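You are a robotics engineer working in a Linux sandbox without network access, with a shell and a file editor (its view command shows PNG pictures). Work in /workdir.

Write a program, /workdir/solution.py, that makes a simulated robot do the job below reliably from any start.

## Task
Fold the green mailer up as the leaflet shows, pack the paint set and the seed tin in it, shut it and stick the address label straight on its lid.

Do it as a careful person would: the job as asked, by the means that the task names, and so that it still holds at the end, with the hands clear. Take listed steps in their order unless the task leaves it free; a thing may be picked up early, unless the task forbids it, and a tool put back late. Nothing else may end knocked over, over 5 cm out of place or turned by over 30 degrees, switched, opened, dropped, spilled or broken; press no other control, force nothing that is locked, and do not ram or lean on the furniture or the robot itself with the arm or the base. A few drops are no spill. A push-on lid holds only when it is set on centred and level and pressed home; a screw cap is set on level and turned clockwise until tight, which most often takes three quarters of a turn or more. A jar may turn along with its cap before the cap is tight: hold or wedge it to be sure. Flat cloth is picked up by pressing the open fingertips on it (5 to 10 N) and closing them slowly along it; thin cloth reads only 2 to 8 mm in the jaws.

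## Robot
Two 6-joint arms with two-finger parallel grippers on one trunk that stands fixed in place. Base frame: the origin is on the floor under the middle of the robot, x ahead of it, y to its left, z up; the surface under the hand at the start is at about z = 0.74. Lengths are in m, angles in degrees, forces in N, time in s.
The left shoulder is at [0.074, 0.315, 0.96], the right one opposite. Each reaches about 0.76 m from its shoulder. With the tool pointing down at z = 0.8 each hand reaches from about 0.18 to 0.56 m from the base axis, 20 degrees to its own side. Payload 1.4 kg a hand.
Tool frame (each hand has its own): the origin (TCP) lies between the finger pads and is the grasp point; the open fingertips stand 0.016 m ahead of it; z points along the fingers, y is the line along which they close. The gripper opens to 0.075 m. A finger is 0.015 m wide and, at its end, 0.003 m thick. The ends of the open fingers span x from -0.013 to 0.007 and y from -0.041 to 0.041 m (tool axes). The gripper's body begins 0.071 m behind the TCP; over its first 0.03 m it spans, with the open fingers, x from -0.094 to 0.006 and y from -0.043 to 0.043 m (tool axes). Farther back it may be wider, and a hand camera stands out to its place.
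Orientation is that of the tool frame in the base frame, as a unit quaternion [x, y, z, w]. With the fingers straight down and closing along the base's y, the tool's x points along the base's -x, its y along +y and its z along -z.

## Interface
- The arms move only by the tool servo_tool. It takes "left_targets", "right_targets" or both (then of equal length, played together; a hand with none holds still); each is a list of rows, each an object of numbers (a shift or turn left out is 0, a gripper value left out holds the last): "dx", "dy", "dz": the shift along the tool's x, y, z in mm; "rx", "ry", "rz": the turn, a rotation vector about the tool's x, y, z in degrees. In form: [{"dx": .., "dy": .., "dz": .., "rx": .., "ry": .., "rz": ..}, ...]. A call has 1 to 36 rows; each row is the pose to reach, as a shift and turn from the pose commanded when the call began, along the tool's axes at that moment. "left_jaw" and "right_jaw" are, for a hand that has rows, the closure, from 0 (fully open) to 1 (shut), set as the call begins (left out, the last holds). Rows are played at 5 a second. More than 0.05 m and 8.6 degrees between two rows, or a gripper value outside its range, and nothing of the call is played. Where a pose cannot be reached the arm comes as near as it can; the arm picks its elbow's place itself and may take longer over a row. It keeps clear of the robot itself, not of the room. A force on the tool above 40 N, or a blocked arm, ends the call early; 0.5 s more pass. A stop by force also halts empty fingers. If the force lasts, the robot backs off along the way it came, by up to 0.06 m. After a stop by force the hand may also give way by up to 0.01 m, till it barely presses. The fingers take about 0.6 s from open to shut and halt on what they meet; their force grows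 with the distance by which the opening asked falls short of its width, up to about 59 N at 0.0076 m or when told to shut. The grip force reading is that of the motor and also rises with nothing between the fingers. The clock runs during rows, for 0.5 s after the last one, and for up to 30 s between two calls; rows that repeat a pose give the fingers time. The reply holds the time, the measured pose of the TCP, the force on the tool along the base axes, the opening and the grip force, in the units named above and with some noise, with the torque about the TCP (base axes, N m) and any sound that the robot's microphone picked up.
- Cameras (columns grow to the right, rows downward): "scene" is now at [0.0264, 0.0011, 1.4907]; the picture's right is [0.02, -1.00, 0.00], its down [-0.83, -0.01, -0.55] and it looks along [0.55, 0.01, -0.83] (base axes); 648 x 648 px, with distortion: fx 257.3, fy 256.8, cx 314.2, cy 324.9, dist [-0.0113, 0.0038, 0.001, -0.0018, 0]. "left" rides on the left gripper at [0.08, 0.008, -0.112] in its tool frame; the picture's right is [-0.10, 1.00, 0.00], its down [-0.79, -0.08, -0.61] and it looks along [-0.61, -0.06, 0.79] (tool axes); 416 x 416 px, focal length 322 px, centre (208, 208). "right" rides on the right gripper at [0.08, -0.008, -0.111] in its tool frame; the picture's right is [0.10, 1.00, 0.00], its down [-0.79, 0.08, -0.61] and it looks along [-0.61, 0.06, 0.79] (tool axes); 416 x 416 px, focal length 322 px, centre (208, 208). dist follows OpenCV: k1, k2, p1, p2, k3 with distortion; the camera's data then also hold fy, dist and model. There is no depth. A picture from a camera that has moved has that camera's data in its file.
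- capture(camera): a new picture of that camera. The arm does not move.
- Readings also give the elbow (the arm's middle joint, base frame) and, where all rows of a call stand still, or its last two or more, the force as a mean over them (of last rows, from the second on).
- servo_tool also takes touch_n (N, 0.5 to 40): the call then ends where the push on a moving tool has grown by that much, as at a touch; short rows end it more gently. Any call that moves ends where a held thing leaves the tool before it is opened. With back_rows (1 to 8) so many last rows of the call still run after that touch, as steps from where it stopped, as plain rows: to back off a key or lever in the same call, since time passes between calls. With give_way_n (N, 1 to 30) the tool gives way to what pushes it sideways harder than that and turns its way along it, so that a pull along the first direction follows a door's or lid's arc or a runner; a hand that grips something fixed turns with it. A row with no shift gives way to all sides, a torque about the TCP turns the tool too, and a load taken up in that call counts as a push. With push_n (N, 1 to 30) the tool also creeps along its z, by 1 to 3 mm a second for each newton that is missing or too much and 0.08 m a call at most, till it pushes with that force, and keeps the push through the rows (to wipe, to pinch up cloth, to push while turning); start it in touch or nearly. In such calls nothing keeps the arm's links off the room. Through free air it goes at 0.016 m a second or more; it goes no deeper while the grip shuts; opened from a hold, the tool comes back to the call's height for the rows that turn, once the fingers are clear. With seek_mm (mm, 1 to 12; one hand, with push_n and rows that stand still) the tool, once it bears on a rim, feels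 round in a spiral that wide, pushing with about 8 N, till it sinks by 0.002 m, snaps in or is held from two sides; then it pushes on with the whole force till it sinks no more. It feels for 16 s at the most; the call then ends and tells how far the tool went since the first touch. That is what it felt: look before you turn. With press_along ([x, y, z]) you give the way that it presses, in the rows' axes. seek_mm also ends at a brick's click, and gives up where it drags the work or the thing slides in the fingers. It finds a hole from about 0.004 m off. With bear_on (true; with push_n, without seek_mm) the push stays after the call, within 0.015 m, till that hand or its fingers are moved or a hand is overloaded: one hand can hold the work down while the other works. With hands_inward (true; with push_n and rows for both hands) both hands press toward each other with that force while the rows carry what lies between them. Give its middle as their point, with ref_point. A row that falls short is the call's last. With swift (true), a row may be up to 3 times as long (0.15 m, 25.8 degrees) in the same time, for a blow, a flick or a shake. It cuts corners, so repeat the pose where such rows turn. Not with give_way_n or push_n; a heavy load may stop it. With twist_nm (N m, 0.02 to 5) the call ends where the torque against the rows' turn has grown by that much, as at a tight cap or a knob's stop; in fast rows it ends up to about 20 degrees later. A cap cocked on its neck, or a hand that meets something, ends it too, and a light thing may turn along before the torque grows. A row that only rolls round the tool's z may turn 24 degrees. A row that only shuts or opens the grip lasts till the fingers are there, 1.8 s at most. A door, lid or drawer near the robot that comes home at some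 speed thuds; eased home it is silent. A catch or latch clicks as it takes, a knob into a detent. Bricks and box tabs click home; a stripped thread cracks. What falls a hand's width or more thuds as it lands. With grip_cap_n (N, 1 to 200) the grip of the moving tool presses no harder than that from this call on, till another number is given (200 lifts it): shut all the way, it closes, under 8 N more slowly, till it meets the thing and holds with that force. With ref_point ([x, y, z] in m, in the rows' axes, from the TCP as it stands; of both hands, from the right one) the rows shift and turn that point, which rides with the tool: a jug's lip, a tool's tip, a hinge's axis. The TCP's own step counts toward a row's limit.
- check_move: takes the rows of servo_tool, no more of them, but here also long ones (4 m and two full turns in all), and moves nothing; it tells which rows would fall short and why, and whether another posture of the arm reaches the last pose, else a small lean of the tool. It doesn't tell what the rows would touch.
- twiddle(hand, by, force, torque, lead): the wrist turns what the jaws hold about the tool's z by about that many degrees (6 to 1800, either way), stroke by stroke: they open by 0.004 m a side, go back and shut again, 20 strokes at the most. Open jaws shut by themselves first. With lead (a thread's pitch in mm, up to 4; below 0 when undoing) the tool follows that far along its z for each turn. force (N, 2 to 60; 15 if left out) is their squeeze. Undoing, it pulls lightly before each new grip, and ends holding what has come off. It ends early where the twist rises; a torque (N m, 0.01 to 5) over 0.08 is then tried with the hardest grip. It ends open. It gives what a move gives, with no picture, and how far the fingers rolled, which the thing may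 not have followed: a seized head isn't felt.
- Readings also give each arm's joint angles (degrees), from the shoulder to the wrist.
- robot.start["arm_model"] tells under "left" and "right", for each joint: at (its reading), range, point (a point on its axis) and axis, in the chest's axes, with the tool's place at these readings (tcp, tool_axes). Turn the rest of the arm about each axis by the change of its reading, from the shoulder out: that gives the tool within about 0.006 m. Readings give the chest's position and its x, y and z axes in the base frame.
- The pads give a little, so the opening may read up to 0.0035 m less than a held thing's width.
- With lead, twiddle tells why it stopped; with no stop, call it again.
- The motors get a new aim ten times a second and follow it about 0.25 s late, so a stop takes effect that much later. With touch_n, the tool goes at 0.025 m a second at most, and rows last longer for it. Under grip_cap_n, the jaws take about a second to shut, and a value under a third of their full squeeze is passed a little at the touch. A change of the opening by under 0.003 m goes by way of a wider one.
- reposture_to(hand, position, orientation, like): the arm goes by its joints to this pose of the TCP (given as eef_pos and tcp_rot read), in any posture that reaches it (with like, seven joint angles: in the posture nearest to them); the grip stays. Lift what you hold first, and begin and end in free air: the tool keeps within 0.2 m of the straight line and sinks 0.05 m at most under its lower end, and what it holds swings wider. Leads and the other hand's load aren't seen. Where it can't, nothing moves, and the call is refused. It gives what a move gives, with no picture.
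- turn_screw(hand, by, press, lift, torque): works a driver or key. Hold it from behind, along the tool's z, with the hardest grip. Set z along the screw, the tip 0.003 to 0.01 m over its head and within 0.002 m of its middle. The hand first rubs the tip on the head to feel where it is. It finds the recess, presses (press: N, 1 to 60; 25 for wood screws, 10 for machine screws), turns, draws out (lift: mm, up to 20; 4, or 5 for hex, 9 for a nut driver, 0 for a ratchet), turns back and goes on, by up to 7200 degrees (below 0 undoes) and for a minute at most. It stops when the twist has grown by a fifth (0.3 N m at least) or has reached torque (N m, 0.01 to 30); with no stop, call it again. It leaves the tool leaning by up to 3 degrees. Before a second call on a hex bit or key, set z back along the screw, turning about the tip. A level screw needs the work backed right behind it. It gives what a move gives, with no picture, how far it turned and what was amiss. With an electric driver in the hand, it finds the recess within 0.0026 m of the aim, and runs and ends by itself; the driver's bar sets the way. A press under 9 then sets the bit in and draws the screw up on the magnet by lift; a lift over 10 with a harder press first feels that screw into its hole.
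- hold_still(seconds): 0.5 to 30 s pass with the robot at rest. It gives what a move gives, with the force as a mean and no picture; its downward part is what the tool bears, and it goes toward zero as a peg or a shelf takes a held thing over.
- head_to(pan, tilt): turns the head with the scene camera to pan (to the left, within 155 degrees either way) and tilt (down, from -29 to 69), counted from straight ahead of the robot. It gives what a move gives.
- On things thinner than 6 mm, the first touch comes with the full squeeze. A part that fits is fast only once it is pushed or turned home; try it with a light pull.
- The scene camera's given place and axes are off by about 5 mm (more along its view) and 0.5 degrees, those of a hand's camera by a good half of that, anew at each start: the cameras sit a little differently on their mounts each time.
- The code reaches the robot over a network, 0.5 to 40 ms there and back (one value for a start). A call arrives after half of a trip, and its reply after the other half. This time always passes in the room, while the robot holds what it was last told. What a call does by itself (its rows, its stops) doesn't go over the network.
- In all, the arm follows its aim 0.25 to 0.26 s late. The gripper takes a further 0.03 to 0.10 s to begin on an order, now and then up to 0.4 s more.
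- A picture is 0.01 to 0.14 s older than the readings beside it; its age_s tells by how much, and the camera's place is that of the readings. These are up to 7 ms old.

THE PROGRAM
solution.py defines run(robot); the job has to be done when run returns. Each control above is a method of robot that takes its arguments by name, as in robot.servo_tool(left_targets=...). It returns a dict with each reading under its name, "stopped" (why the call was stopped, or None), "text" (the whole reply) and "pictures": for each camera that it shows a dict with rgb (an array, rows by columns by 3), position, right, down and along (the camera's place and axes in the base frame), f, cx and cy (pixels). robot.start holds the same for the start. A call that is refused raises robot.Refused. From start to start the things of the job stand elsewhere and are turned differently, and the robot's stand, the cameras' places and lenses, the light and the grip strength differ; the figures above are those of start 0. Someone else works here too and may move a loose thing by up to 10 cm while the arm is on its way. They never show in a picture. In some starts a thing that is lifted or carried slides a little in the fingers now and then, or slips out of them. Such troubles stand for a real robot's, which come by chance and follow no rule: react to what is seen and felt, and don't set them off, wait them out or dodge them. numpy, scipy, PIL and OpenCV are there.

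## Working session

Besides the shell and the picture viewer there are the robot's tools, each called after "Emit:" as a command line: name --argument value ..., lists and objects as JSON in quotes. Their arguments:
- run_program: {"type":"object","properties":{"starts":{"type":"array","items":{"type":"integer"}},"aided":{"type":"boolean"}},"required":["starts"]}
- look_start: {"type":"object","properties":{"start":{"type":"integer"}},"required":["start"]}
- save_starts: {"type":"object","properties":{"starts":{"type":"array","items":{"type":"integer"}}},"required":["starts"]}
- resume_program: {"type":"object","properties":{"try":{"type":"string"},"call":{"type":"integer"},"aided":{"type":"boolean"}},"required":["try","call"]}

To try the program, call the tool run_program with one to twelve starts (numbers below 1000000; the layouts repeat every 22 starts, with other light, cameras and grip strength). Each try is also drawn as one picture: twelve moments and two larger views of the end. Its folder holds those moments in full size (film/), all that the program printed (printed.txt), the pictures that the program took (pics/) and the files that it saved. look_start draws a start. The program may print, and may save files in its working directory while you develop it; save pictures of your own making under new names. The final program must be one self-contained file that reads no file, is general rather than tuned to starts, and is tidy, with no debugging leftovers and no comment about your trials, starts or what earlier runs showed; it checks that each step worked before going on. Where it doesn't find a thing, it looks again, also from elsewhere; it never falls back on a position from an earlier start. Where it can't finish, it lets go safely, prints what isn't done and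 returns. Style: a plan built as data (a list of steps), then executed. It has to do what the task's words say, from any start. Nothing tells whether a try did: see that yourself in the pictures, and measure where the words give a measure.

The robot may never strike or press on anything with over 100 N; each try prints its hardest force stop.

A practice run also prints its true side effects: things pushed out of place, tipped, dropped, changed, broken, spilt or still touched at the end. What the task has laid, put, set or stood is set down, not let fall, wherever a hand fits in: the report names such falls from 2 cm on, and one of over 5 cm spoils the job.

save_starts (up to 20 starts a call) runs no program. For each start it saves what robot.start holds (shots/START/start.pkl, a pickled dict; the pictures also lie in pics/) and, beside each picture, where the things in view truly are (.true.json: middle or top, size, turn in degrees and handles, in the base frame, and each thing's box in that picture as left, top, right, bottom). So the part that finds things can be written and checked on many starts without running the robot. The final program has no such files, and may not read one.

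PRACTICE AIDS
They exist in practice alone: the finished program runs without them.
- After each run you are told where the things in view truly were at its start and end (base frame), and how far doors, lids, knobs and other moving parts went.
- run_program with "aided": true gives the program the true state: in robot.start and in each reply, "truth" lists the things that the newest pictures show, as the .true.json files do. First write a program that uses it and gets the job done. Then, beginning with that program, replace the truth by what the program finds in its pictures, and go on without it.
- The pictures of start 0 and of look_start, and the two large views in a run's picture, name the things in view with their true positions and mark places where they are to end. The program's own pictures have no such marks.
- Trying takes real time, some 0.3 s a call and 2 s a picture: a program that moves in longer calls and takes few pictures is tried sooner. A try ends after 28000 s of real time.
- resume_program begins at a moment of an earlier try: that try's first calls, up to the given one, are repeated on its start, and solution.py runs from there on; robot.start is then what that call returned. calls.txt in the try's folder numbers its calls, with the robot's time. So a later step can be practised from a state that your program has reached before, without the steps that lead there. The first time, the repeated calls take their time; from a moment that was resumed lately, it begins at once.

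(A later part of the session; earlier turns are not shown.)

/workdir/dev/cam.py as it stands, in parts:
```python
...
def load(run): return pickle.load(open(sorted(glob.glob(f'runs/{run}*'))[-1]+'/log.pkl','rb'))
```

```bash
cd /workdir && cat src/b_sight.py src/d_cell.py
```

```text
# ---------------------------------------------------------------------------------------- sight

def grown(mask, pixels):
    disc = cv2.getStructuringElement(cv2.MORPH_ELLIPSE, (2 * abs(pixels) + 1,) * 2)
    return (cv2.dilate if pixels > 0 else cv2.erode)(mask.astype(np.uint8), disc) > 0


def blurred(image, pixels):
    return cv2.GaussianBlur(image.astype(np.float32), (0, 0), pixels)


def sample(image, pixels, beyond=0):
    return map_coordinates(image, [pixels[..., 1], pixels[..., 0]], order=1, cval=beyond, output=float)


def given_pose(picture):
    pose = shift(picture['position'])
    pose[:3, :3] = Rotation.from_matrix(
        np.column_stack([picture['right'], picture['down'], picture['along']])).as_matrix()
    return pose


class View:
    """A picture, the best known pose of its camera, and which of its pixels show green card or an arm."""

    def __init__(self, picture, pose, balls=()):
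        self.lens, self.pose = picture, pose
        self.rgb = blurred(picture['rgb'], 0.7)
        self.shape = self.rgb.shape[:2]
        red, green, blue = np.moveaxis(self.rgb, -1, 0)
        total = red + green + blue + 40
        self.tint, self.light = green - red, green
        self.green = (self.tint > 0.055 * total) & (green - blue > 0.015 * total)
        near_arm = np.zeros(self.shape, np.uint8)
        for centres, radii in balls:
            depths = apply(inverse(pose), centres)[:, 2]
            for pixel, radius, depth in zip(self.project(centres), radii, depths):
                if depth > 0.04 and np.abs(pixel).max() < 2000:
                    cv2.circle(near_arm, tuple(map(int, pixel)), int((radius + 0.022) / depth * picture['f']), 1, -1)
        warm = red - blue > 0.06 * total
        self.hidden = grown(grown((near_arm > 0) & ~self.green & ~(warm & (red > 75)), -2), 4).astype(np.float32)
        self.body = blurred(grown(grown(self.green, 3), -3), 2)

    def project(self, points, pose=None):
        local = apply(inverse(self.pose if pose is None else pose), points)
        x, y = np.moveaxis(np.clip(local[..., :2] / np.maximum(local[..., 2:], 1e-3), -50, 50), -1, 0)
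        if 'dist' in self.lens:
            k1, k2, p1, p2, k3 = self.lens['dist']
            r = np.minimum(x * x + y * y, 4)
            gain = 1 + r * (k1 + r * (k2 + r * k3))
            x, y = (x * gain + 2 * p1 * x * y + p2 * (r + 2 * x * x),
                    y * gain + 2 * p2 * x * y + p1 * (r + 2 * y * y))
        f = self.lens['f']
        return np.stack([f * x + self.lens['cx'], self.lens.get('fy', f) * y + self.lens['cy']], -1)


def make_rims():
    """Points along all panels' outlines: the panel's number, the place and outward normal in its
    frame, and the panel across the crease there (-1 at a cut edge)."""
    names, flat, rows = list(PANELS), Mailer().frames(), []
    for number, (name, panel) in enumerate(PANELS.items()):
        kin = [n for n in names if n == panel.parent or PANELS[n].parent == name]
        for a, b in zip(panel.outline, np.roll(panel.outline, -1, 0)):
            count = int(np.linalg.norm(b - a) / (5 * MM))
            normal = np.cross(unit(b - a), (0, 0, 1))
            for point in a + np.outer((np.arange(count) + 0.5) / max(count, 1), b - a):
                beyond = apply(flat[name], point + normal * 0.5 * MM)
                across = [names.index(n) for n in kin if outside(n, apply(inverse(flat[n]), beyond)) < 0]
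                x, y = abs(beyond[0]) / MM, beyond[1] / MM
                if not (x < 14 and y < -115) and not (x > 225 and 16 < abs(y) < 43):    # notch and tabs
                    rows.append((number, point, normal, across[0] if across else -1))
    return [np.array(column) for column in zip(*rows)]


RIM_PANEL, RIM_POINT, RIM_NORMAL, RIM_ACROSS = make_rims()


def placed(frames, panels, local):
    return np.einsum('nij,nj->ni', frames[panels, :3, :3], local) + frames[panels, :3, 3]


def visible_rims(view, frames):
    """The rims that should show in a view: panel, place in it, pixel, outward direction in the
    picture, and whether more of the mailer lies behind."""
    eye = view.pose[:3, 3]
    height = apply(inverse(frames), eye)[:, 2]
    facing = np.sign(height)
    local = RIM_POINT + np.outer(facing[RIM_PANEL], (0, 0, CARD / 2 * MM))
    points, past = placed(frames, RIM_PANEL, local), placed(frames, RIM_PANEL, local + 3 * MM * RIM_NORMAL)
    covered, backed = np.zeros((2, len(points)), bool)
    for number, (name, into) in enumerate(zip(PANELS, inverse(frames))):
        start = apply(into, eye)
        for ends, flags, sign in ((points, covered, -1), (past, backed, 1)):
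            way = apply(into, ends) - start
            share = -start[2] / (way[:, 2] + 1e-12)
            flags |= ((outside(name, start + way * share[:, None]) < 1.5 * MM) & (share > 0)
                      & (sign * (share - 1) > -0.02 * max(sign, 0)) & (RIM_PANEL != number))
    faces = frames[:, :3, 2] * facing[:, None]
    fold = (RIM_ACROSS >= 0) & (facing[RIM_PANEL] != facing[RIM_ACROSS])
    slant = np.abs((unit(eye - points) * faces[RIM_PANEL]).sum(1))
    pixels = view.project(points)
    along = view.project(placed(frames, RIM_PANEL, local + np.cross((0, 0, MM), RIM_NORMAL))) - pixels
    outward = unit(along[:, ::-1] * (1, -1))
    outward *= np.sign(((view.project(past) - pixels) * outward).sum(1))[:, None]
    keep = (((RIM_ACROSS < 0) | fold) & ~covered & (slant > 0.12) & (sample(view.hidden, pixels, 1) < 0.1)
            & (apply(inverse(view.pose), points)[:, 2] > 0.03))
    return RIM_PANEL[keep], local[keep], pixels[keep], outward[keep], backed[keep]


def edge_strengths(view, pixels, outward, backed, reach):
    """How much the picture looks like a panel's rim, at offsets along each outward direction."""
    coarse = reach > 10
    offsets = np.arange(-reach - 2, reach + 2.1, 1.0 if coarse else 0.5)
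    line = pixels[:, None] + offsets[:, None] * outward[:, None]
    step = outward[:, None] * (2 if coarse else 0.8)
    if coarse:
        aside = step[..., ::-1] * (1, -1)
        strength = (sample(view.body, line - step) - sample(view.body, line + step)
                    - 1.5 * np.abs(sample(view.body, line - aside) - sample(view.body, line + aside)))
        strength *= ~backed[:, None]
    else:
        inner, outer = sample(view.tint, line - step), sample(view.tint, line + step)
        strength = np.minimum((inner - outer) / (np.abs(inner) + 25), 1)
        inner, outer = sample(view.light, line - step), sample(view.light, line + step)
        shade = 1.5 * np.abs(inner - outer) / (np.maximum(inner, outer) + 20)
        green = view.green.astype(np.float32)
        strength = np.maximum(strength, np.minimum(shade, 0.5) * backed[:, None] * sample(green, line + 2 * step))
        strength *= sample(green, line - 2 * step)
    return offsets, np.maximum(strength, 0) * (sample(view.hidden, line + 2 * step, 1) < 0.1)


def find_rims(view, frames, reach):
    """Rims found within `reach` pixels of where they should be: panel, place, pixel found, direction."""
    panels, local, pixels, outward, backed = visible_rims(view, frames)
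    offsets, strength = edge_strengths(view, pixels, outward, backed, reach)
    best = offsets[(strength * np.exp(-0.5 * (offsets / reach) ** 2)).argmax(1)]
    peak = strength ** 2 * (np.abs(offsets - best[:, None]) <= 1.5)
    offset = (peak * offsets).sum(1) / (peak.sum(1) + 1e-9)
    found = peak.max(1) > 0.15 ** 2
    return panels[found], local[found], (pixels + offset[:, None] * outward)[found], outward[found]


def fit_rims(views, model, spread, reaches, start=None):
    """Finds the numbers for which model(numbers) = (camera poses, mailer) best matches the views.
    Gives them and how many rim points of each view agree."""
    spread = np.asarray(spread, float)
    numbers = np.zeros(len(spread)) if start is None else np.array(start, float)

    def state(values):
        poses, mailer = model(values)
        return poses, np.array(list(mailer.frames().values()))

    def misses(values):
        poses, frames = state(values)
        return [((view.project(placed(frames, panels, local), pose) - pixels) * outward).sum(1)
                for view, pose, (panels, local, pixels, outward) in zip(views, poses, rims)]

    for reach in reaches:
        poses, frames = state(numbers)
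        for view, pose in zip(views, poses):
            view.pose = pose
        rims = [find_rims(view, frames, reach) for view in views]
        miss = np.concatenate(misses(numbers))
        slope = np.array([np.concatenate(misses(numbers + nudge)) - miss for nudge in np.diag(spread / 1000)]).T * 1000
        change, noise = np.zeros(len(spread)), max(reach / 5, 0.6)
        for tolerance in noise * np.array([6, 3, 2, 1, 1, 1]):
            weight = 0.15 / noise ** 2 / (1 + ((miss + slope @ change) / tolerance) ** 2)
            change = -np.linalg.solve((slope.T * weight) @ slope + np.eye(len(spread)),
                                      (slope.T * weight) @ miss + numbers / spread)
        numbers = numbers + change * spread
    for view, pose in zip(views, state(numbers)[0]):
        view.pose = pose
    return numbers, np.array([(np.abs(miss) < 2).sum() for miss in misses(numbers)])


class Map:
    """A view laid flat on a level plane, in cells of 2 mm: rows along x, columns along y."""

    CELL, CORNER, SHAPE = 2 * MM, np.array([0.1, -0.75]), (480, 780)

    def __init__(self, view, height):
        self.xy = np.moveaxis(np.indices(self.SHAPE), 0, -1) * self.CELL + self.CORNER
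        self.pixels = view.project(np.dstack([self.xy, np.full(self.SHAPE, height)])).astype(np.float32)

    def of(self, image):
        return cv2.remap(image.astype(np.float32), self.pixels, None, cv2.INTER_LINEAR)


def find_blank(view):
    """The flat mailer's place, and the share of its outline that is green."""
    green = cv2.resize(Map(view, TABLE).of(view.green), None, fx=0.5, fy=0.5, interpolation=cv2.INTER_AREA)
    cell, half, best = 2 * Map.CELL, 80, (-1, None)
    green = cv2.copyMakeBorder(green, *[half] * 4, cv2.BORDER_CONSTANT)
    for yaw in range(-180, 180, 3):
        stencil = np.zeros((2 * half + 1,) * 2, np.float32)
        for name, frame in Mailer(yaw=yaw).frames().items():
            corners = apply(frame, PANELS[name].outline)[:, 1::-1] / cell + half
            cv2.fillConvexPoly(stencil, np.round(corners * 8).astype(np.int32), 1, shift=3)
        _, share, _, (column, row) = cv2.minMaxLoc(cv2.matchTemplate(green, stencil / stencil.sum(), cv2.TM_CCORR))
        if share > best[0]:
            x, y = (Map.CORNER + np.array([row, column]) * cell) / MM
            best = share, Mailer(x=x, y=y, yaw=yaw)
    return best[::-1]


# --------------------------------------------------------------------------------------- motion

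DOWN = turn('y', 180)                    # fingers down, hand camera towards the robot
PARK = {hand: shift(0.2, -0.53 * SIDE[hand], 1.0) @ turn('z', -40 * SIDE[hand]) @ DOWN for hand in HANDS}
STAND = Block(shift(0, 0, 0.878), (0.32, 1.0, 0.036))
MAST = Block(shift(-0.02, 0, 1.2), (0.16, 0.14, 0.8))
OPEN = 75                                # mm
TIP = np.array([0, 0, 0.014])
NO_FORCE = np.zeros(3)
Way = namedtuple('Way', 'pose force', defaults=[NO_FORCE])


class Cell:
    """The robot, with what is known about its arms and the things on the table."""

    def __init__(self, robot):
        self.robot, self.reply = robot, robot.start
        self.arms = {hand: Arm(hand) for hand in HANDS}
        self.mounts = {hand: inverse(self.read_pose(hand)) @ given_pose(robot.start['pictures'][hand])
                       for hand in HANDS}
        self.opening = {hand: robot.start[hand + '_grip_width'] / MM for hand in HANDS}
        self.command, self.aim, self.force, self.lag = {}, {}, {}, {}
        self.scene_error = np.eye(4)
        self.blocks = {'stand': STAND, 'mast': MAST}
        self.mailer = None
        self.sounds = []
        self.forget_commands(HANDS)

    def read_pose(self, hand):
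        pose = shift(self.reply[hand + '_eef_pos'])
        pose[:3, :3] = Rotation.from_quat(self.reply[hand + '_tcp_rot']).as_matrix()
        return pose

    def joints(self, hand):
        return self.arms[hand].read_joints(self.read_pose(hand))

    def pose(self, hand):
        return self.arms[hand].pose(self.joints(hand))

    def aimed(self, hand):
        return self.arms[hand].pose(self.aim[hand])

    def push(self, hand):
        arm = self.arms[hand]
        return arm.push(self.joints(hand), arm.read_joints(self.command[hand]) - self.lag[hand] * arm.FRICTION)

    def grip(self, hand):
        return self.reply[hand + '_grip_width'] / MM

    def forget_commands(self, hands):
        for hand in hands:
            self.command[hand], self.aim[hand] = self.read_pose(hand), self.joints(hand)
            self.force[hand], self.lag[hand] = NO_FORCE, np.zeros(6)

    def wait(self, seconds):
        self.reply = self.robot.hold_still(seconds=seconds)

    def look(self, camera):
        picture = self.robot.capture(camera=camera)['pictures'][camera]
        joints = {hand: self.joints(hand) for hand in HANDS}
        if camera in HANDS:
            joints[camera] = self.arms[camera].read_joints(given_pose(picture) @ inverse(self.mounts[camera]))
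            pose = self.eye(camera, joints[camera], self.arms[camera].error)
        else:
            pose = given_pose(picture) @ self.scene_error
        view = View(picture, pose, [self.arms[hand].balls(joints[hand], self.grip(hand)) for hand in HANDS])
        view.joints = joints.get(camera)
        return view

    def eye(self, hand, q, error):
        return self.arms[hand].pose(q, error) @ self.mounts[hand] @ rigid(error[11:14] * MM, error[14:17])

    def room(self, hand, q, opening, mailer=None, touching=False, skip=()):
        """The arm's least distance from the table, the things on it and the mailer. With `touching`
        the ends of the fingers may be at the table and the mailer."""
        centres, radii = self.arms[hand].balls(np.nan_to_num(q), opening)
        gaps = centres[..., 2] - TABLE
        if mailer:
            gaps = np.minimum(gaps, mailer.distance(centres, skip))
        if touching:
            gaps[..., :8] += np.repeat([0.1, 0.016, 0.011, 0.005], 2)
        for name, block in self.blocks.items():
            if name not in skip:
                gaps = np.minimum(gaps, block.distance(centres))
        return (gaps - radii).min(-1)

    def apart(self, q, opening=None):
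        (a, a_radii), (b, b_radii) = [self.arms[hand].balls(q[hand], (opening or self.opening)[hand]) for hand in HANDS]
        squares = (a * a).sum(-1)[..., None] + (b * b).sum(-1)[..., None, :] - 2 * a @ np.swapaxes(b, -1, -2)
        return (np.sqrt(np.abs(squares)) - a_radii[:, None] - b_radii).min((-1, -2))

    def play(self, tracks, jaws=None, **options):
        """Plays, for each hand given, rows of (joint angles, force); `jaws` are openings in mm."""
        rows = {hand: [] for hand in tracks}
        for hand, track in tracks.items():
            arm, lag = self.arms[hand], self.lag[hand]
            last = self.aim[hand] + arm.lead(self.aim[hand], self.force[hand])
            for q, force in track:
                led = q + arm.lead(q, force)
                if arm.slack(led) < -2:
                    raise Trouble(f'the {hand} hand cannot reach')
                lag, last = np.clip(lag + (led - last) / 0.15, -1, 1), led
                rows[hand].append((arm.read_pose(led + lag * arm.FRICTION), q, force, lag))
        poses = {hand: [self.command[hand]] for hand in tracks}
        for together in zip(*rows.values()):
            steps = [inverse(poses[hand][-1]) @ row[0] for hand, row in zip(rows, together)]
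            count = int(max(max(np.linalg.norm(s[:3, 3]) / 0.048, np.linalg.norm(rotation_vector(s)) / 8.2)
                            for s in steps)) + 1
            for hand, row in zip(rows, together):
                poses[hand].extend(between(poses[hand][-1], row[0], np.arange(1, count + 1) / count))
        for hand, opening in (jaws or {}).items():
            options[hand + '_jaw'] = float(np.clip(1 - opening / OPEN, 0, 1))
        first = 0
        while first < len(poses[hand]) - 1:
            steps = {hand: inverse(path[first]) @ np.array(path[first + 1:first + 37]) for hand, path in poses.items()}
            count = min(np.cumprod(np.linalg.norm(rotation_vector(s), axis=1) < 120).sum() for s in steps.values())
            targets = {hand + '_targets': [dict(zip(('dx', 'dy', 'dz', 'rx', 'ry', 'rz'), map(float, row)))
                                           for row in np.c_[s[:, :3, 3] / MM, rotation_vector(s)][:count]]
                       for hand, s in steps.items()}
            verdict = self.robot.check_move(**targets)['text']
            if 'fall short' in verdict:
                raise Trouble(verdict)
            self.reply = self.robot.servo_tool(**targets, **options)
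            self.opening.update(jaws or {})
            self.sounds += [line for line in self.reply['text'].splitlines() if 'click' in line]
            if self.reply['stopped']:
                self.forget_commands(HANDS)
                raise Trouble(self.reply['stopped'])
            if 'out of reach' in self.reply['text']:
                self.forget_commands(tracks)
                raise Trouble('a move fell short')
            first += count
            for hand in tracks:
                self.command[hand] = poses[hand][first]
                self.aim[hand], self.force[hand] = self.arms[hand].read_joints(self.command[hand]), NO_FORCE
        for hand in tracks:
            _, self.aim[hand], self.force[hand], self.lag[hand] = rows[hand][-1]

    def move(self, ways, speed=0.05, jaws=None, **options):
        """Moves the fingertips of the hands given in straight lines through equally many ways."""
        tracks = {hand: [] for hand in ways}
        last = [Way(self.aimed(hand), self.force[hand]) for hand in ways]
        for together in zip(*ways.values()):
            together = [way if isinstance(way, Way) else Way(way) for way in together]
            count = 1 + int(max(max(np.linalg.norm(apply(b.pose, TIP) - apply(a.pose, TIP)) / (0.2 * speed),
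                                    np.linalg.norm(rotation_vector(inverse(a.pose) @ b.pose)) / 5,
                                    np.linalg.norm(b.force - a.force) / 2) for a, b in zip(last, together)))
            share = np.arange(1, count + 1) / count
            for hand, a, b in zip(ways, last, together):
                tracks[hand] += zip(self.arms[hand].joints(between(a.pose, b.pose, share, TIP)),
                                    a.force + np.outer(share, b.force - a.force))
            last = together
        self.play(tracks, jaws, **options)

    def set_jaws(self, hand, opening, rows=3, **options):
        self.play({hand: [(self.aim[hand], self.force[hand])] * rows}, {hand: opening}, **options)

    def travel(self, hand, pose, opening=None):
        """Takes the hand through free air to the pose, round whatever is in the way."""
        arm, start = self.arms[hand], self.aim[hand]
        opening = self.opening[hand] if opening is None else opening
        widest = {**self.opening, hand: max(opening, self.opening[hand])}
        goal = arm.joints(pose)
        if arm.slack(goal) < -2:
            raise Trouble(f'the {hand} hand cannot reach')

        def room(q):
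            return np.minimum(self.room(hand, q, widest[hand], self.mailer), self.apart({**self.aim, hand: q}, widest))

        def line(stops, step):
            return np.vstack([np.linspace(a, b, 2 + int(np.abs((b - a) / [1, 1, 1, 1.3, 1.3, 1.5]).max() / step))[1:]
                              for a, b in zip(stops, stops[1:])])

        def shortfall(stops):
            q = np.vstack([start, line(stops, 1.5)])
            gaps, tips = room(q), apply(arm.read_pose(q), TIP)
            wanted = np.minimum.reduce([np.full(len(q), 0.025)] + [
                gaps[end] - 0.003 + 0.2 * np.linalg.norm(tips - tips[end], axis=1) for end in (0, -1)])
            return (wanted - gaps).max()

        random = np.random.default_rng(0)
        ends = (self.aimed(hand), pose)
        routes = [[start, goal]]
        for size in np.linspace(0.03, 0.25, 300):
            vias = [arm.joints(shift(size * (random.normal(0, 0.4, 3) + (0, 0, 0.7))) @ end
                               @ shift(0, 0, -size * random.random())) for end in ends]
            if random.random() < 0.3:
                vias.insert(1, arm.joints(PARK[hand]) * 0.5 + (start + goal) / 4 + random.normal(0, 15, 6))
            routes.append([start] + [via for via in vias if arm.slack(via) > 0 and random.random() < 0.8] + [goal])
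        routes.sort(key=lambda stops: len(line(stops, 1.5)))
        best = (np.inf, None)
        for stops in routes:
            best = min(best, (shortfall(stops), stops), key=lambda pair: pair[0])
            if best[0] <= 0:
                break
        if best[0] > 0.012:
            raise Trouble(f'the {hand} hand has no free way')
        self.play({hand: [(q, NO_FORCE) for q in line(best[1], 5)] + [(goal, NO_FORCE)]}, {hand: opening})

    def park(self, *hands):
        for hand in hands or HANDS:
            if np.abs(self.aimed(hand) - PARK[hand]).max() > 0.05:
                self.travel(hand, PARK[hand])
```

```bash
cd /workdir && cat src/e_survey.py dev/wrap.py dev/build.py dev/f1.py o.sh dev/mont.py
```

```text
# --------------------------------------------------------------------------------------- survey

def survey(cell):
    cell.park()
    cell.reply = cell.robot.head_to(pan=0, tilt=58)
    view = cell.look('scene')
    blank, share = find_blank(view)
    if share < 0.85:
        raise Trouble('the flat mailer is not in sight')
    given = view.pose

    def model(numbers):
        return ([given @ rigid(numbers[:3] * MM, numbers[3:6])],
                blank.changed({key: blank[key] + n for key, n in zip(('x', 'y', 'yaw'), numbers[6:])}))

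    numbers, _ = fit_rims([view], model, [4, 4, 6, 0.5, 0.5, 0.5, 20, 20, 10], (6, 3, 2, 2))
    cell.mailer = model(numbers)[1]
    cell.scene_error = cell.scene_error @ inverse(given) @ view.pose


def calibrate(cell, hand):
    """Learns what the arm's readings miss from its camera's pictures of the flat mailer."""
    arm, random, count = cell.arms[hand], np.random.default_rng(len(cell.sounds)), 4000
    poses = (shift(cell.mailer.at(0, 50, 0)[:3, 3] + random.uniform((-0.15, -0.17, 0.06), (0.1, 0.17, 0.15), (count, 3)))
             @ turn('z', random.uniform(-130, 130, count)) @ DOWN
             @ turn('y', random.uniform(-30, 40, count)) @ turn('x', random.uniform(-50, 50, count)))
    q = arm.joints(poses)
    frames = np.array(list(cell.mailer.frames().values()))
    rims = apply(inverse(poses @ cell.mounts[hand]), placed(frames, RIM_PANEL, RIM_POINT)[RIM_ACROSS < 0])
    right, down = np.moveaxis(rims[..., :2] / np.maximum(rims[..., 2:], 1e-3), -1, 0)
    seen = ((np.abs(right) < 0.6) & (down > -0.6) & (down < 0.1)).sum(1)
    q = q[(arm.slack(q) > 6) & (cell.room(hand, q, 0) > 0.04) & (seen > 90)]
    chosen = [cell.aim[hand]]
    for _ in range(11):
        chosen.append(q[np.linalg.norm((q[:, None] - chosen) * [2, 2, 1, 1, 1.5, 0.6], axis=2).min(1).argmax()])
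    views = []
    for q in sorted(chosen[1:], key=lambda q: q[5]):
        cell.travel(hand, arm.pose(q), 0)
        views.append(cell.look(hand))
    cell.park(hand)
    q = np.array([view.joints for view in views])
    error, agreeing = fit_rims(views, lambda numbers: (cell.eye(hand, q, numbers), cell.mailer),
                               arm.SPREAD, (60, 60, 40, 20, 12, 6, 4, 3))
    print(hand, error.round(1), agreeing)
    if np.median(agreeing) < 50:
        raise Trouble(f"the {hand} hand's pictures do not match the mailer")
    arm.error = error

# ===== development wrapper =====
import pickle, sys, traceback, base64, zlib, time
np.set_printoptions(suppress=True, linewidth=200, precision=1)
SH={'front wall':'F','back wall':'B','lid':'lid','tuck flap':'tuck'}
for s_ in HANDS:
    for n_,k_ in (('front ear','fe'),('back ear','be'),('outer wall','o'),('wall top','t'),('inner wall','i'),('lid wing','w')): SH[s_+' '+n_]=s_[0].upper()+k_
class Spy:
    def __init__(s, r): s.r=r; s.start=r.start; s.Refused=r.Refused; s.n=0; s.truth={}; s.pics=[]; s.t=0; s.fresh=[]; s.note(r.start)
    def note(s, o):
        s.t=o.get('t',s.t)
        if o.get('truth') is not None:
            s.fresh=[t['name'] for t in o['truth']]
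            for t in o['truth']: s.truth[t['name']]=t
    def __getattr__(s, k):
        def f(**kw):
            s.n+=1; o=getattr(s.r,k)(**kw); s.note(o)
            for line in o['text'].splitlines():
                if any(w in line for w in ('click','thud','sound','heard','crack')): print('   sound',s.t,line[:100])
            return o
        return f
def true_mailer(cell):
    T=cell.robot.truth; m=Mailer(cell.mailer or {})
    for n in SH:
        if 'green mailer '+n in cell.robot.fresh: m[n]=T['green mailer '+n]['now']
    if 'green mailer' in cell.robot.fresh:
        t=T['green mailer']; d=getattr(cell,'gauge',(0,0,0)); m.update(x=t['centre'][0]*1000+d[0],y=t['centre'][1]*1000+d[1],yaw=t['yaw']+d[2],tilt=t['tilt'])
    return m
def brief(m): return f"M({m['x']:.0f},{m['y']:.0f},{m['yaw']:.0f}"+(f",t{m['tilt']}" if m['tilt'] else '')+') '+' '.join(f"{SH[n]}={m[n]:.0f}" for n in SH if abs(m[n])>2.4)
def show(cell, tag='', *hands):
    s=f"{cell.robot.t:.0f} #{cell.robot.n} {tag} "; I=inverse(cell.mailer.pose)
    for h in hands:
        s+=f"{h[0]}{np.round(apply(I@cell.pose(h),TIP)/MM).astype(int).tolist()} e{np.round(I[:3,:3]@(apply(cell.pose(h),TIP)-apply(cell.aimed(h),TIP))/MM).astype(int).tolist()} F{np.round(I[:3,:3]@cell.push(h),1).tolist()} w{cell.grip(h):.0f} "
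    print((s+(brief(true_mailer(cell)) if cell.robot.truth else '')).replace(', ',','))
_look=Cell.look
def look_(s,c):
    v=_look(s,c); s.robot.pics.append(dict(n=s.robot.n,cam=c,picture=v.lens,pose=v.pose,balls=[s.arms[h].balls(s.joints(h),s.grip(h)) for h in HANDS],mailer=dict(s.mailer or {}),true=dict(true_mailer(s)),truth=dict(s.robot.truth),fresh=s.robot.fresh,tool={h:s.pose(h) for h in HANDS})); return v
Cell.look=look_
def plain(v):
    if isinstance(v,Mailer): return ('@M',{k:float(x) for k,x in v.items()})
    if isinstance(v,Block): return ('@B',plain(v.pose),plain(v.size))
    if isinstance(v,Arm): return ('@A','left' if v.foot[1,3]>0 else 'right',plain(v.error))
    if isinstance(v,np.ndarray): return ('@N',v.tolist())
    if isinstance(v,np.generic): return v.item()
    if isinstance(v,dict): return {k:plain(x) for k,x in v.items()}
    if isinstance(v,(list,tuple)): return [plain(x) for x in v]
    return v
def rich(v):
    if isinstance(v,tuple):
        if v[0]=='@M': return Mailer(v[1])
        if v[0]=='@B': return Block(rich(v[1]),rich(v[2]))
        if v[0]=='@N': return np.array(v[1])
        a=Arm(v[1]); a.error=rich(v[2]); return a
    if isinstance(v,dict): return {k:rich(x) for k,x in v.items()}
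    if isinstance(v,list): return [rich(x) for x in v]
    return v
def mark(cell,name):
    open(f'mark_{name}.txt','w').write(repr((cell.robot.n,plain({k:v for k,v in cell.__dict__.items() if k not in('robot','reply')}))))
    show(cell,'== '+str(name))
def run(robot):
    spy=Spy(robot); out=sys.stdout; sys.stdout=open('out.txt','w',buffering=1)
    try:
        if MARK:
            cell=Cell.__new__(Cell); cell.__dict__.update(rich(MARK[1])); cell.robot=spy; cell.reply=robot.start; spy.n=MARK[0]
            if 'left_eef_pos' not in robot.start: cell.wait(0.5)
        else: cell=Cell(spy)
        main(cell)
    except Exception: print([(f.name,f.lineno) for f in traceback.extract_tb(sys.exc_info()[2])][1:], repr(sys.exc_info()[1])[:400])
    sys.stdout.close(); sys.stdout=out
    pickle.dump(spy.pics,open('views.pkl','wb'))
import sys,glob
# build.py experiment [run mark]
src=''.join(open(f).read() for f in sorted(glob.glob('/workdir/src/*.py')))
mark='None'
if len(sys.argv)>2:
    d=glob.glob(f'/workdir/runs/{sys.argv[2]}*')[0];mark=open(f'{d}/mark_{sys.argv[3]}.txt').read();print(d.split('/')[-1],'call',mark[1:mark.index(',')])
open('/workdir/solution.py','w').write(src+open('/workdir/dev/wrap.py').read()+f'\nnan=np.nan\nMARK={mark}\n'+open(f'/workdir/dev/{sys.argv[1]}.py').read())
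compile(open('/workdir/solution.py').read(),'s','exec')
def main(cell):
    survey(cell)
    t=cell.robot.truth['green mailer'];m=cell.mailer
    cell.gauge=(m['x']-t['centre'][0]*1000,m['y']-t['centre'][1]*1000,0.3)
    cell.blocks['feeder']=Block(shift(0.503,-0.296,0.777)@turn('z',-100),(0.12,0.118,0.076))
    cell.blocks['label']=Block(shift(0.459,-0.288,0.812)@turn('z',-100),(0.06,0.08,0.01))
    cell.blocks['leaflet']=Block(shift(0.83,0.07,0.89),(0.1,0.48,0.3))
    cell.blocks['board']=Block(shift(0.456,0.405,0.754)@turn('z',6),(0.13,0.18,0.028))
    for h in HANDS: calibrate(cell,h)
    mark(cell,'cal')
cat $(ls -d /workdir/runs/* | tail -1)/out.txt
import sys,cv2,numpy as np,glob,os
# usage: mont.py run pattern [cols] [size] ; scene pictures are cropped to the table
run=sorted(glob.glob(f'runs/{sys.argv[1]}*'))[-1]
fs=sorted(sum([glob.glob(f'{run}/pics/{p}.png') for p in sys.argv[2].split(',')],[]))
cols=int(sys.argv[3]) if len(sys.argv)>3 else 3
S=int(sys.argv[4]) if len(sys.argv)>4 else 416
crop=[int(v) for v in sys.argv[5].split(',')] if len(sys.argv)>5 else None
ims=[]
for f in fs:
    im=cv2.imread(f)
    if 'scene' in f and crop: im=im[crop[1]:crop[1]+crop[2],crop[0]:crop[0]+crop[2]]
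    im=cv2.resize(im,(S,S),interpolation=cv2.INTER_CUBIC)
    im=(255*(im/255.)**0.75).astype(np.uint8)
    cv2.putText(im,os.path.basename(f)[:-4],(3,14),0,0.5,(0,0,255),1)
    ims.append(im)
while len(ims)%cols: ims.append(np.zeros_like(ims[0]))
cv2.imwrite('tmp/a.png',np.vstack([np.hstack(ims[i:i+cols]) for i in range(0,len(ims),cols)]))
```

View /workdir/start0/pics/000_scene.png

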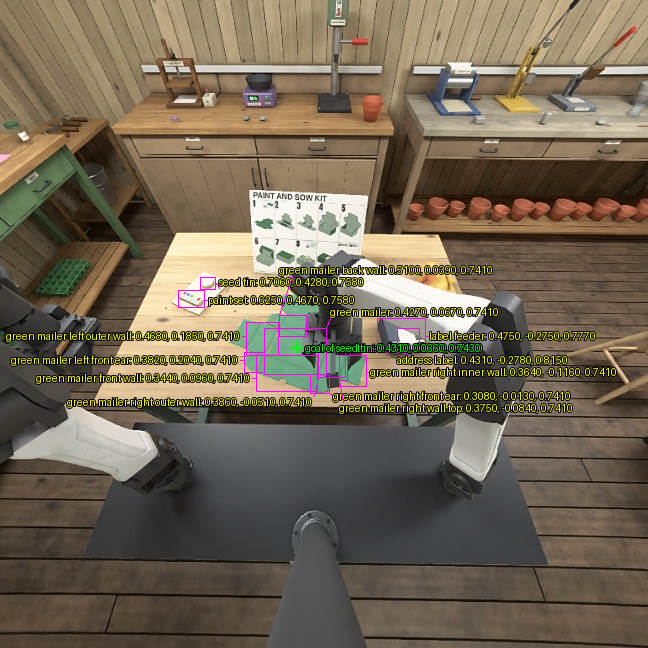

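```bash
cd /workdir && ls runs/024_start16 runs/024_start16/film && cat runs/024_start16/out.txt && cat dev/model.py && python3 -c "
import json;d=json.load(open('shots/16/pics/000_scene.true.json'));print(json.dumps(d)[:5000])"; ls pics tmp
```

```text
runs/024_start16:
calls.txt
film
film.png
mark_cal.txt
out.txt
pics
printed.txt
solution.py
views.pkl

runs/024_start16/film:
00_0s.png
01_7s.png
02_12s.png
03_26s.png
04_39s.png
05_44s.png
06_57s.png
07_66s.png
08_79s.png
09_97s.png
10_104s.png
11_113s.png
left [-0.5 -0.3  0.6  0.8 -2.3  2.3 -4.4 -0.9 -2.8 -0.  -0.7  1.3  1.1 -2.1 -0.   0.1  0.1 -0.  -0.1 -0.3  0.3] [ 81 113 199 175 172 137 243 152 255  97 163]
right [ 1.1 -0.2  0.1  2.7  1.7  1.   8.   3.3 -0.8 -0.2 -1.1 -1.6 -0.1  1.8 -0.2 -0.2  0.1  0.   0.   0.4  0.1] [107   6 153 189 201 132 187 214 154 217 113]
113 #82 == cal M(432,26,-94) 
"""Own rough MuJoCo model of the cell, for planning."""
import numpy as np, mujoco, cv2, pickle
from scipy.spatial.transform import Rotation as Rot
AM=pickle.load(open('/workdir/shots/16/start.pkl','rb'))['arm_model']
J6=[0,1,3,4,5,6]
f=lambda v:' '.join(f'{x:.6g}' for x in np.ravel(v))
wq=lambda R:f(np.roll(Rot.from_matrix(R).as_quat(),1))
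T=2.8
# finger sections in the tool frame (mm): z, xmin, xmax, thickness
SEC=[(16,-6,5,2.4),(0,-19,5.5,4.8),(-22,-42,6,12),(-48,-88,6,24),(-58,-88,6,25)]
def arm(h,assets):
    m=AM[h];pt=np.array(m['point'])[J6]+[0,0,0.96];ax=np.array(m['axis'])[J6];at=np.radians(np.array(m['at'])[J6])
    tcp=np.array(m['tcp'])+[0,0,0.96];R=Rot.from_matrix(np.array(m['tool_axes']).T).as_matrix()
    cap=lambda n,a,b,r,ms,t='capsule':f'<geom name="{h}_{n}" class="{h}" type="{t}" fromto="{f(a)} {f(b)}" size="{r}" mass="{ms}"/>'
    tl=lambda v:tcp+R@np.array(v)/1000
    up=np.cross(pt[3]-pt[2],ax[2]);up/=np.linalg.norm(up);d=(pt[3]-pt[2])/np.linalg.norm(pt[3]-pt[2])
    kink=pt[2]+0.06*(0.238*d+0.971*up)
    G=[cap('l1',pt[0],pt[1],0.035,0.3),cap('l2',pt[1],pt[2],0.035,1.5),cap('l3',kink,pt[3],0.03,0.8)+cap('l3b',pt[2],kink,0.04,0.2),
       cap('l4',pt[3]-ax[3]*0.034,pt[3]+ax[3]*0.034,0.032,0.1,'cylinder')+cap('l4b',pt[4]-ax[4]*np.sign(ax[4]@d)*0.07,pt[4],0.03,0.37,'cylinder'),
       cap('l5',tl([-44,0,-150]),tl([-44,0,-125]),0.03,0.4,'cylinder')]
    s=''
    for i in range(6):
        s+=f'<body name="{h}{i}" gravcomp="1"><joint name="{h}{i}" pos="{f(pt[i])}" axis="{f(ax[i])}" ref="{at[i]}" armature="{0.032 if i<3 else 0.0018}" frictionloss="{[0.3,0.55,0.5,0.06,0.05,0.05][i]}"/>'+(G[i] if i<5 else '')
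    s+=cap('l6',tl([-44,0,-125]),tl([-44,0,-85]),0.03,0.4,'cylinder')
    s+=f'<body name="{h}_tool" gravcomp="1" pos="{f(tcp)}" quat="{wq(R)}"><geom name="{h}_palm" class="{h}" type="box" pos="-0.044 0 -0.072" size="0.05 0.043 0.014" mass="0.1"/>'
    cy=0.008 if h=='left' else -0.008
    s+=f'<geom name="{h}_cam" class="{h}" type="box" pos="0.087 {cy} -0.121" size="0.011 0.011 0.011" euler="0 -0.66 0" mass="0.02"/>'+cap('stalk',[-0.015,0,-0.121],[0.085,cy,-0.121],0.005,0.01)
    for sg in (1,-1):
        n=f'{h}_f{"p" if sg>0 else "m"}'
        s+=f'<body name="{n}" gravcomp="1"><joint name="{n}" type="slide" axis="0 {sg} 0" range="0 0.0376" armature="0.3" damping="60"/>'
        for i in range(len(SEC)-1):
            V=[(x,sg*y,z) for z,x0,x1,t in SEC[i:i+2] for x in (x0,x1) for y in (0,t)]
            assets.append(f'<mesh name="{n}{i}" vertex="{f(np.array(V)/1000)}"/>')
            s+=f'<geom name="{n}{i}" class="{h}" type="mesh" mesh="{n}{i}" mass="0.02" friction="0.9" priority="1"/>'
        s+='</body>'
    return s+'</body>'*7
mir=lambda P:[(-x,y) for x,y in P]
sym=lambda P:P+mir(P)[::-1]
EAR=[(90,59.5),(139,59.5),(142,62),(142,103),(118,116.3),(90,117.5)]
# name, parent, hinge point, axis, outline
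PANELS=[('base',None,(0,0),None,sym([(93.1,-56.5),(93.1,56.5)])),
 ('front wall','base',(0,-56.5),(-1,0),sym([(90,-119.5),(90,-56.5)])),('back wall','base',(0,56.5),(1,0),sym([(90,56.5),(90,119.6)])),
 ('lid','back wall',(0,119.6),(1,0),sym([(82,119.6),(82,229)])),('tuck flap','lid',(0,229),(1,0),sym([(77,229),(77,268),(72,280),(60,285)]))]
for nm,s in (('right',1),('left',-1)):
    S=lambda P:[(s*x,y) for x,y in P]
    PANELS+=[(nm+' front ear','front wall',(s*89.9,-88.7),(0,-s),S([(x,-y) for x,y in EAR])),(nm+' back ear','back wall',(s*89.9,88.7),(0,-s),S(EAR)),
     (nm+' outer wall','base',(s*93.1,0),(0,-s),S([(93.1,-57.5),(156.4,-57.5),(156.4,57.5),(93.1,57.5)])),
     (nm+' wall top',nm+' outer wall',(s*156.4,0),(0,-s),S([(156.4,-53),(163,-53),(163,53),(156.4,53)])),
     (nm+' inner wall',nm+' wall top',(s*163,0),(0,-s),S([(163,-53),(225.3,-51.5),(225.3,51.5),(163,53)])),
     (nm+' lid wing','lid',(s*82,173),(0,-s),S([(82,122),(100,126),(113,136),(126,152),(136,170),(136,204),(82,224)]))]
def panel(p,assets):
    n,par,hp,ax,P=p;P=np.array(P,float)
    if ax is not None:
        nrm=np.array([-ax[1],ax[0]]);d=(P-hp)@nrm;P=P+np.outer(np.maximum(0,0.8-d),nrm)
        if 'inner' in n: P[:,0]=np.clip(P[:,0],-224.3,224.3)
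    V=[(x,y,z) for x,y in P for z in (-T/2,T/2)]
    assets.append(f'<mesh name="{n}" vertex="{f(np.array(V)/1000)}"/>')
    j='<freejoint name="box"/>' if par is None else f'<joint name="{n}" pos="{hp[0]/1000} {hp[1]/1000} 0" axis="{ax[0]} {ax[1]} 0" armature="2e-5" damping="0.004" stiffness="0.5" frictionloss="0.004"/>'
    return f'<body name="{n}">{j}<geom name="{n}" class="card" type="mesh" mesh="{n}"/>'+''.join(panel(c,assets) for c in PANELS if c[1]==n)+'</body>'
def build(extra=''):
    A=[];body=arm('left',A)+arm('right',A)+panel(PANELS[0],A)
    act=''.join(f'<position joint="{h}{i}" kp="{80 if i<3 else 10}" kv="{5 if i<3 else 1.0}"/>' for h in('left','right') for i in range(6))
    act+=''.join(f'<position joint="{h}_f{c}" kp="15000" forcerange="-59 59"/>' for h in('left','right') for c in 'pm')
    eq=''.join(f'<joint joint1="{h}_fp" joint2="{h}_fm" solref="0.004 1"/>' for h in('left','right'))
    return mujoco.MjModel.from_xml_string(f'''<mujoco><compiler angle="radian"/><option timestep="0.002" integrator="implicitfast" cone="elliptic" impratio="10"><flag multiccd="enable"/></option>
<default><geom solref="0.004 1" solimp="0.98 0.999 0.001"/><default class="left"><geom contype="1" conaffinity="14" rgba=".45 .45 .7 1"/></default><default class="right"><geom contype="2" conaffinity="13" rgba=".7 .45 .45 1"/></default>
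<default class="card"><geom contype="4" conaffinity="15" density="170" friction="0.35" rgba=".25 .7 .4 1"/></default></default><asset>{''.join(A)}</asset>
<worldbody><geom name="table" type="plane" pos="0.5 0 0.74" size="1 1 0.1" contype="8" conaffinity="7" friction="0.45" rgba=".85 .75 .55 1"/>
<geom name="stand" type="box" pos="0.06 0 0.883" size="0.097 0.45 0.01" contype="0" conaffinity="0" rgba=".3 .3 .3 1"/>{body}{extra}</worldbody><equality>{eq}</equality><actuator>{act}</actuator></mujoco>''')
def render(m,d,look,az,el,span=0.4,S=400,dist=1.2):
    a,e=np.radians([az,el]);fw=np.array([np.cos(e)*np.cos(a),np.cos(e)*np.sin(a),-np.sin(e)]);rt=np.array([np.sin(a),-np.cos(a),0]);dn=np.cross(fw,rt)
    o=np.array(look)-fw*dist;u=np.linspace(-span/2,span/2,S)/dist
    V=(fw+u[None,:,None]*rt+u[:,None,None]*dn).reshape(-1,3);V/=np.linalg.norm(V,axis=1)[:,None]
    g=np.zeros(S*S,np.int32);D=np.zeros(S*S)
    try: mujoco.mj_multiRay(m,d,o,V.ravel(),None,1,-1,g,D,S*S,5.)
    except TypeError: mujoco.mj_multiRay(m,d,o,V.ravel(),None,1,-1,g,D,None,S*S,5.)
    X=(V*D[:,None]).reshape(S,S,3);g=g.reshape(S,S)
    n=np.cross(np.gradient(X,axis=0),np.gradient(X,axis=1));n/=np.linalg.norm(n,axis=2)[...,None]+1e-15
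    L=-fw+0.5*rt-0.6*dn;L/=np.linalg.norm(L)
    im=m.geom_rgba[g][...,:3]*(0.35+0.75*np.abs(n@L))[...,None];im[g<0]=1
    bd=m.geom_bodyid[g];ed=(bd!=np.roll(bd,1,0))|(bd!=np.roll(bd,1,1));im[ed]*=0.4
    return np.ascontiguousarray((np.clip(im,0,1)*255).astype(np.uint8)[...,::-1])
def ids(m,pre): return [i for i in range(m.ngeom) if m.geom(i).name.startswith(pre)]
def mindist(m,d,A,B,cut=0.1):
    A=np.array(A);B=np.array(B);best=(cut,'','')
    lb=np.linalg.norm(d.geom_xpos[A][:,None]-d.geom_xpos[B][None],axis=2)-m.geom_rbound[A][:,None]-m.geom_rbound[B][None]
    lb[:,m.geom_rbound[B]==0]=-1
    for k in np.argsort(lb.ravel()):
        i,j=divmod(k,len(B))
        if lb[i,j]>best[0]: break
        x=mujoco.mj_geomDistance(m,d,int(A[i]),int(B[j]),cut,None)
        if x<best[0] and x!=0: best=(x,m.geom(A[i]).name,m.geom(B[j]).name)
    return best
{"time_s": 0.0, "things": [{"name": "green mailer", "centre": [0.44, 0.021, 0.741], "size": [0.186, 0.113, 0.003], "yaw": -94.0, "tilt": 0, "foot_top_z": [0.74, 0.743], "box": [284, 308, 364, 359]}, {"name": "paint set", "centre": [0.459, 0.448, 0.758], "size": [0.09, 0.034, 0.018], "yaw": 6.0, "tilt": 0, "foot_top_z": [0.749, 0.767], "box": [148, 291, 171, 324]}, {"name": "green mailer inside", "top": [0.444, 0.021, 0.743], "size": [0.142, 0.086], "yaw": -94.0}, {"name": "seed tin", "centre": [0.468, 0.358, 0.758], "size": [0.05, 0.05, 0.018], "yaw": 6.0, "tilt": 0, "foot_top_z": [0.749, 0.767], "box": [184, 300, 204, 316]}, {"name": "address label", "centre": [0.467, -0.293, 0.815], "size": [0.05, 0.076, 0.0], "yaw": -100.0, "tilt": 0, "foot_top_z": [0.815, 0.816], "box": [449, 305, 473, 337]}, {"name": "green mailer left front ear", "centre": [0.36, 0.141, 0.741], "handles": [[0.365, 0.16, 0.741]], "moves": "turns", "axis":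 [1.0, -0.06, 0.0], "pivot": [0.357, 0.116, 0.741], "now": -0.0, "shut_open": [90.0, 0.0], "box": [260, 345, 285, 370]}, {"name": "green mailer left wall top", "centre": [0.45, 0.181, 0.741], "moves": "turns", "axis": [1.0, -0.06, 0.0], "pivot": [0.449, 0.177, 0.741], "now": 0.0, "shut_open": [90.0, 0.0], "box": [257, 306, 269, 342]}, {"name": "green mailer left inner wall", "centre": [0.452, 0.215, 0.741], "handles": [[0.453, 0.238, 0.741]], "moves": "turns", "axis": [1.0, -0.06, 0.0], "pivot": [0.45, 0.184, 0.741], "now": 0.0, "shut_open": [90.0, 0.0], "box": [233, 305, 267, 342]}, {"name": "green mailer left outer wall", "centre": [0.447, 0.146, 0.741], "moves": "turns", "axis": [1.0, -0.06, 0.0], "pivot": [0.446, 0.114, 0.741], "now": -0.0, "shut_open": [90.0, 0.0], "box": [258, 305, 293, 347]}, {"name": "green mailer front wall", "centre": [0.352, 0.026, 0.741], "moves": "turns", "axis": [0.06, 1.0, 0.0], "pivot": [0.383, 0.024, 0.741], "now": 0.0, "shut_open": [90.0, 0.0], "box": [280, 347, 359, 383]}, {"name": "green mailer left back ear", "centre": [0.533, 0.13, 0.741], "handles": [[0.531, 0.15, 0.741]], "moves": "turns", "axis": [1.0, -0.06, 0.0], "pivot": [0.534, 0.105, 0.741], "now": 0.0, "shut_open": [90.0, 0.0], "box": [275, 290, 298, 308]}, {"name": "label feeder", "centre": [0.511, -0.301, 0.777], "size": [0.12, 0.118, 0.075], "yaw": -100.0, "tilt": 0, "foot_top_z": [0.74, 0.815], "box": [426, 281, 487, 343]}, {"name": "gift board", "centre": [0.464, 0.4, 0.744], "size": [0.13, 0.18, 0.009], "yaw": 6.0, "tilt": 0, "foot_top_z": [0.74, 0.749], "box": [139, 289, 219, 333]}, {"name": "green mailer back wall", "centre": [0.528, 0.016, 0.741], "moves": "turns", "axis": [-0.06, -1.0, 0.0], "pivot": [0.496, 0.018, 0.741], "now": -0.0, "shut_open": [90.0, 0.0], "box":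 [294, 290, 366, 319]}, {"name": "green mailer right inner wall", "centre": [0.428, -0.173, 0.741], "handles": [[0.427, -0.196, 0.741]], "moves": "turns", "axis": [-1.0, 0.06, 0.0], "pivot": [0.43, -0.142, 0.741], "now": 0.0, "shut_open": [90.0, 0.0], "box": [388, 324, 416, 365]}, {"name": "green mailer right front ear", "centre": [0.346, -0.088, 0.741], "handles": [[0.349, -0.108, 0.741]], "moves": "turns", "axis": [-1.0, 0.06, 0.0], "pivot": [0.346, -0.063, 0.741], "now": -0.0, "shut_open": [90.0, 0.0], "box": [356, 359, 380, 383]}]}
pics:

tmp:
a.png
b.png
m0.png
m1.png
poses20.pkl
```

```bash
cd /workdir && for r in 003 004 005; do ls runs/${r}_start16/pics | grep png | tr '\n' ' '; echo; done; python3 dev/mont.py 003 '*' 5 300
```

```text
000_left.png 000_right.png 000_scene.png 002_scene.png 005_right.png 008_right.png 012_right.png 014_right.png 016_right.png 019_right.png 020_left.png 021_scene.png 
000_left.png 000_right.png 000_scene.png 002_scene.png 004_right.png 007_right.png 009_right.png 011_right.png 014_right.png 017_right.png 019_right.png 022_right.png 024_right.png 027_right.png 029_right.png 031_right.png 035_left.png 037_left.png 040_left.png 042_left.png 045_left.png 047_left.png 049_left.png 051_left.png 053_left.png 058_right.png 060_right.png 063_right.png 065_right.png 067_right.png 069_right.png 070_scene.png 
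000_left.png 000_right.png 000_scene.png 002_scene.png 004_right.png 007_right.png 010_right.png 012_right.png 015_right.png 017_right.png 020_right.png 023_right.png 025_right.png 028_right.png 032_left.png 034_left.png 037_left.png 040_left.png 042_left.png 045_left.png 047_left.png 050_left.png 052_left.png 055_left.png 060_right.png 063_right.png 065_right.png 067_right.png 070_right.png 072_right.png 073_scene.png 
```

View /workdir/tmp/a.png

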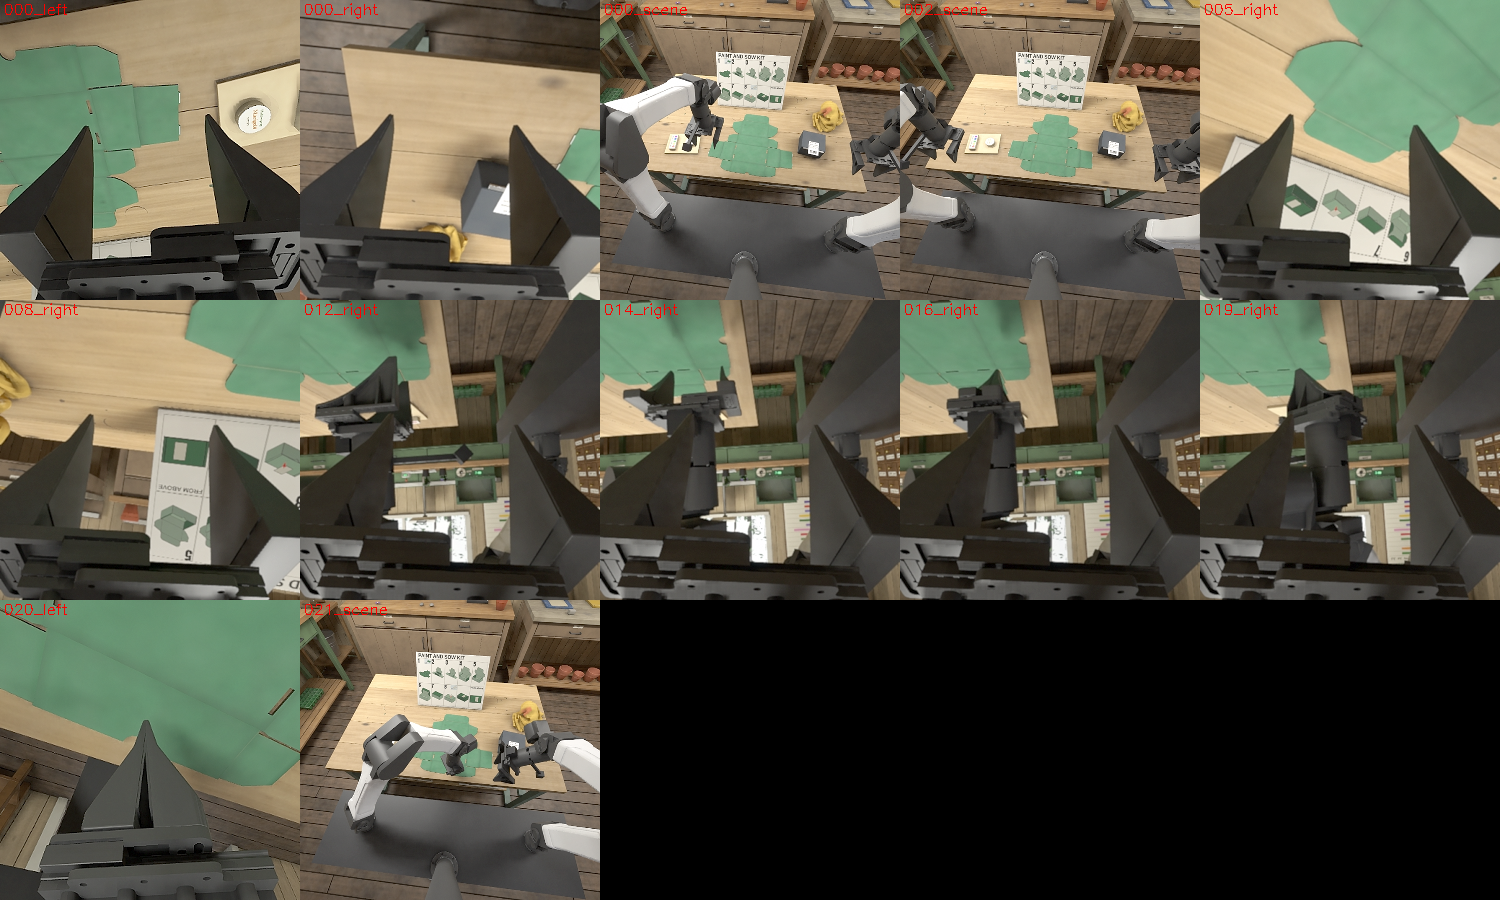

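```bash
cd /workdir && python3 dev/mont.py 004 '*right' 6 260; cp tmp/a.png tmp/b.png; python3 dev/mont.py 005 '*right' 6 260; python3 -c "
import cv2,numpy as np
a=cv2.imread('tmp/a.png');b=cv2.imread('tmp/b.png');cv2.imwrite('tmp/a.png',np.vstack([b,a]))"
```

```text
(no output)
```

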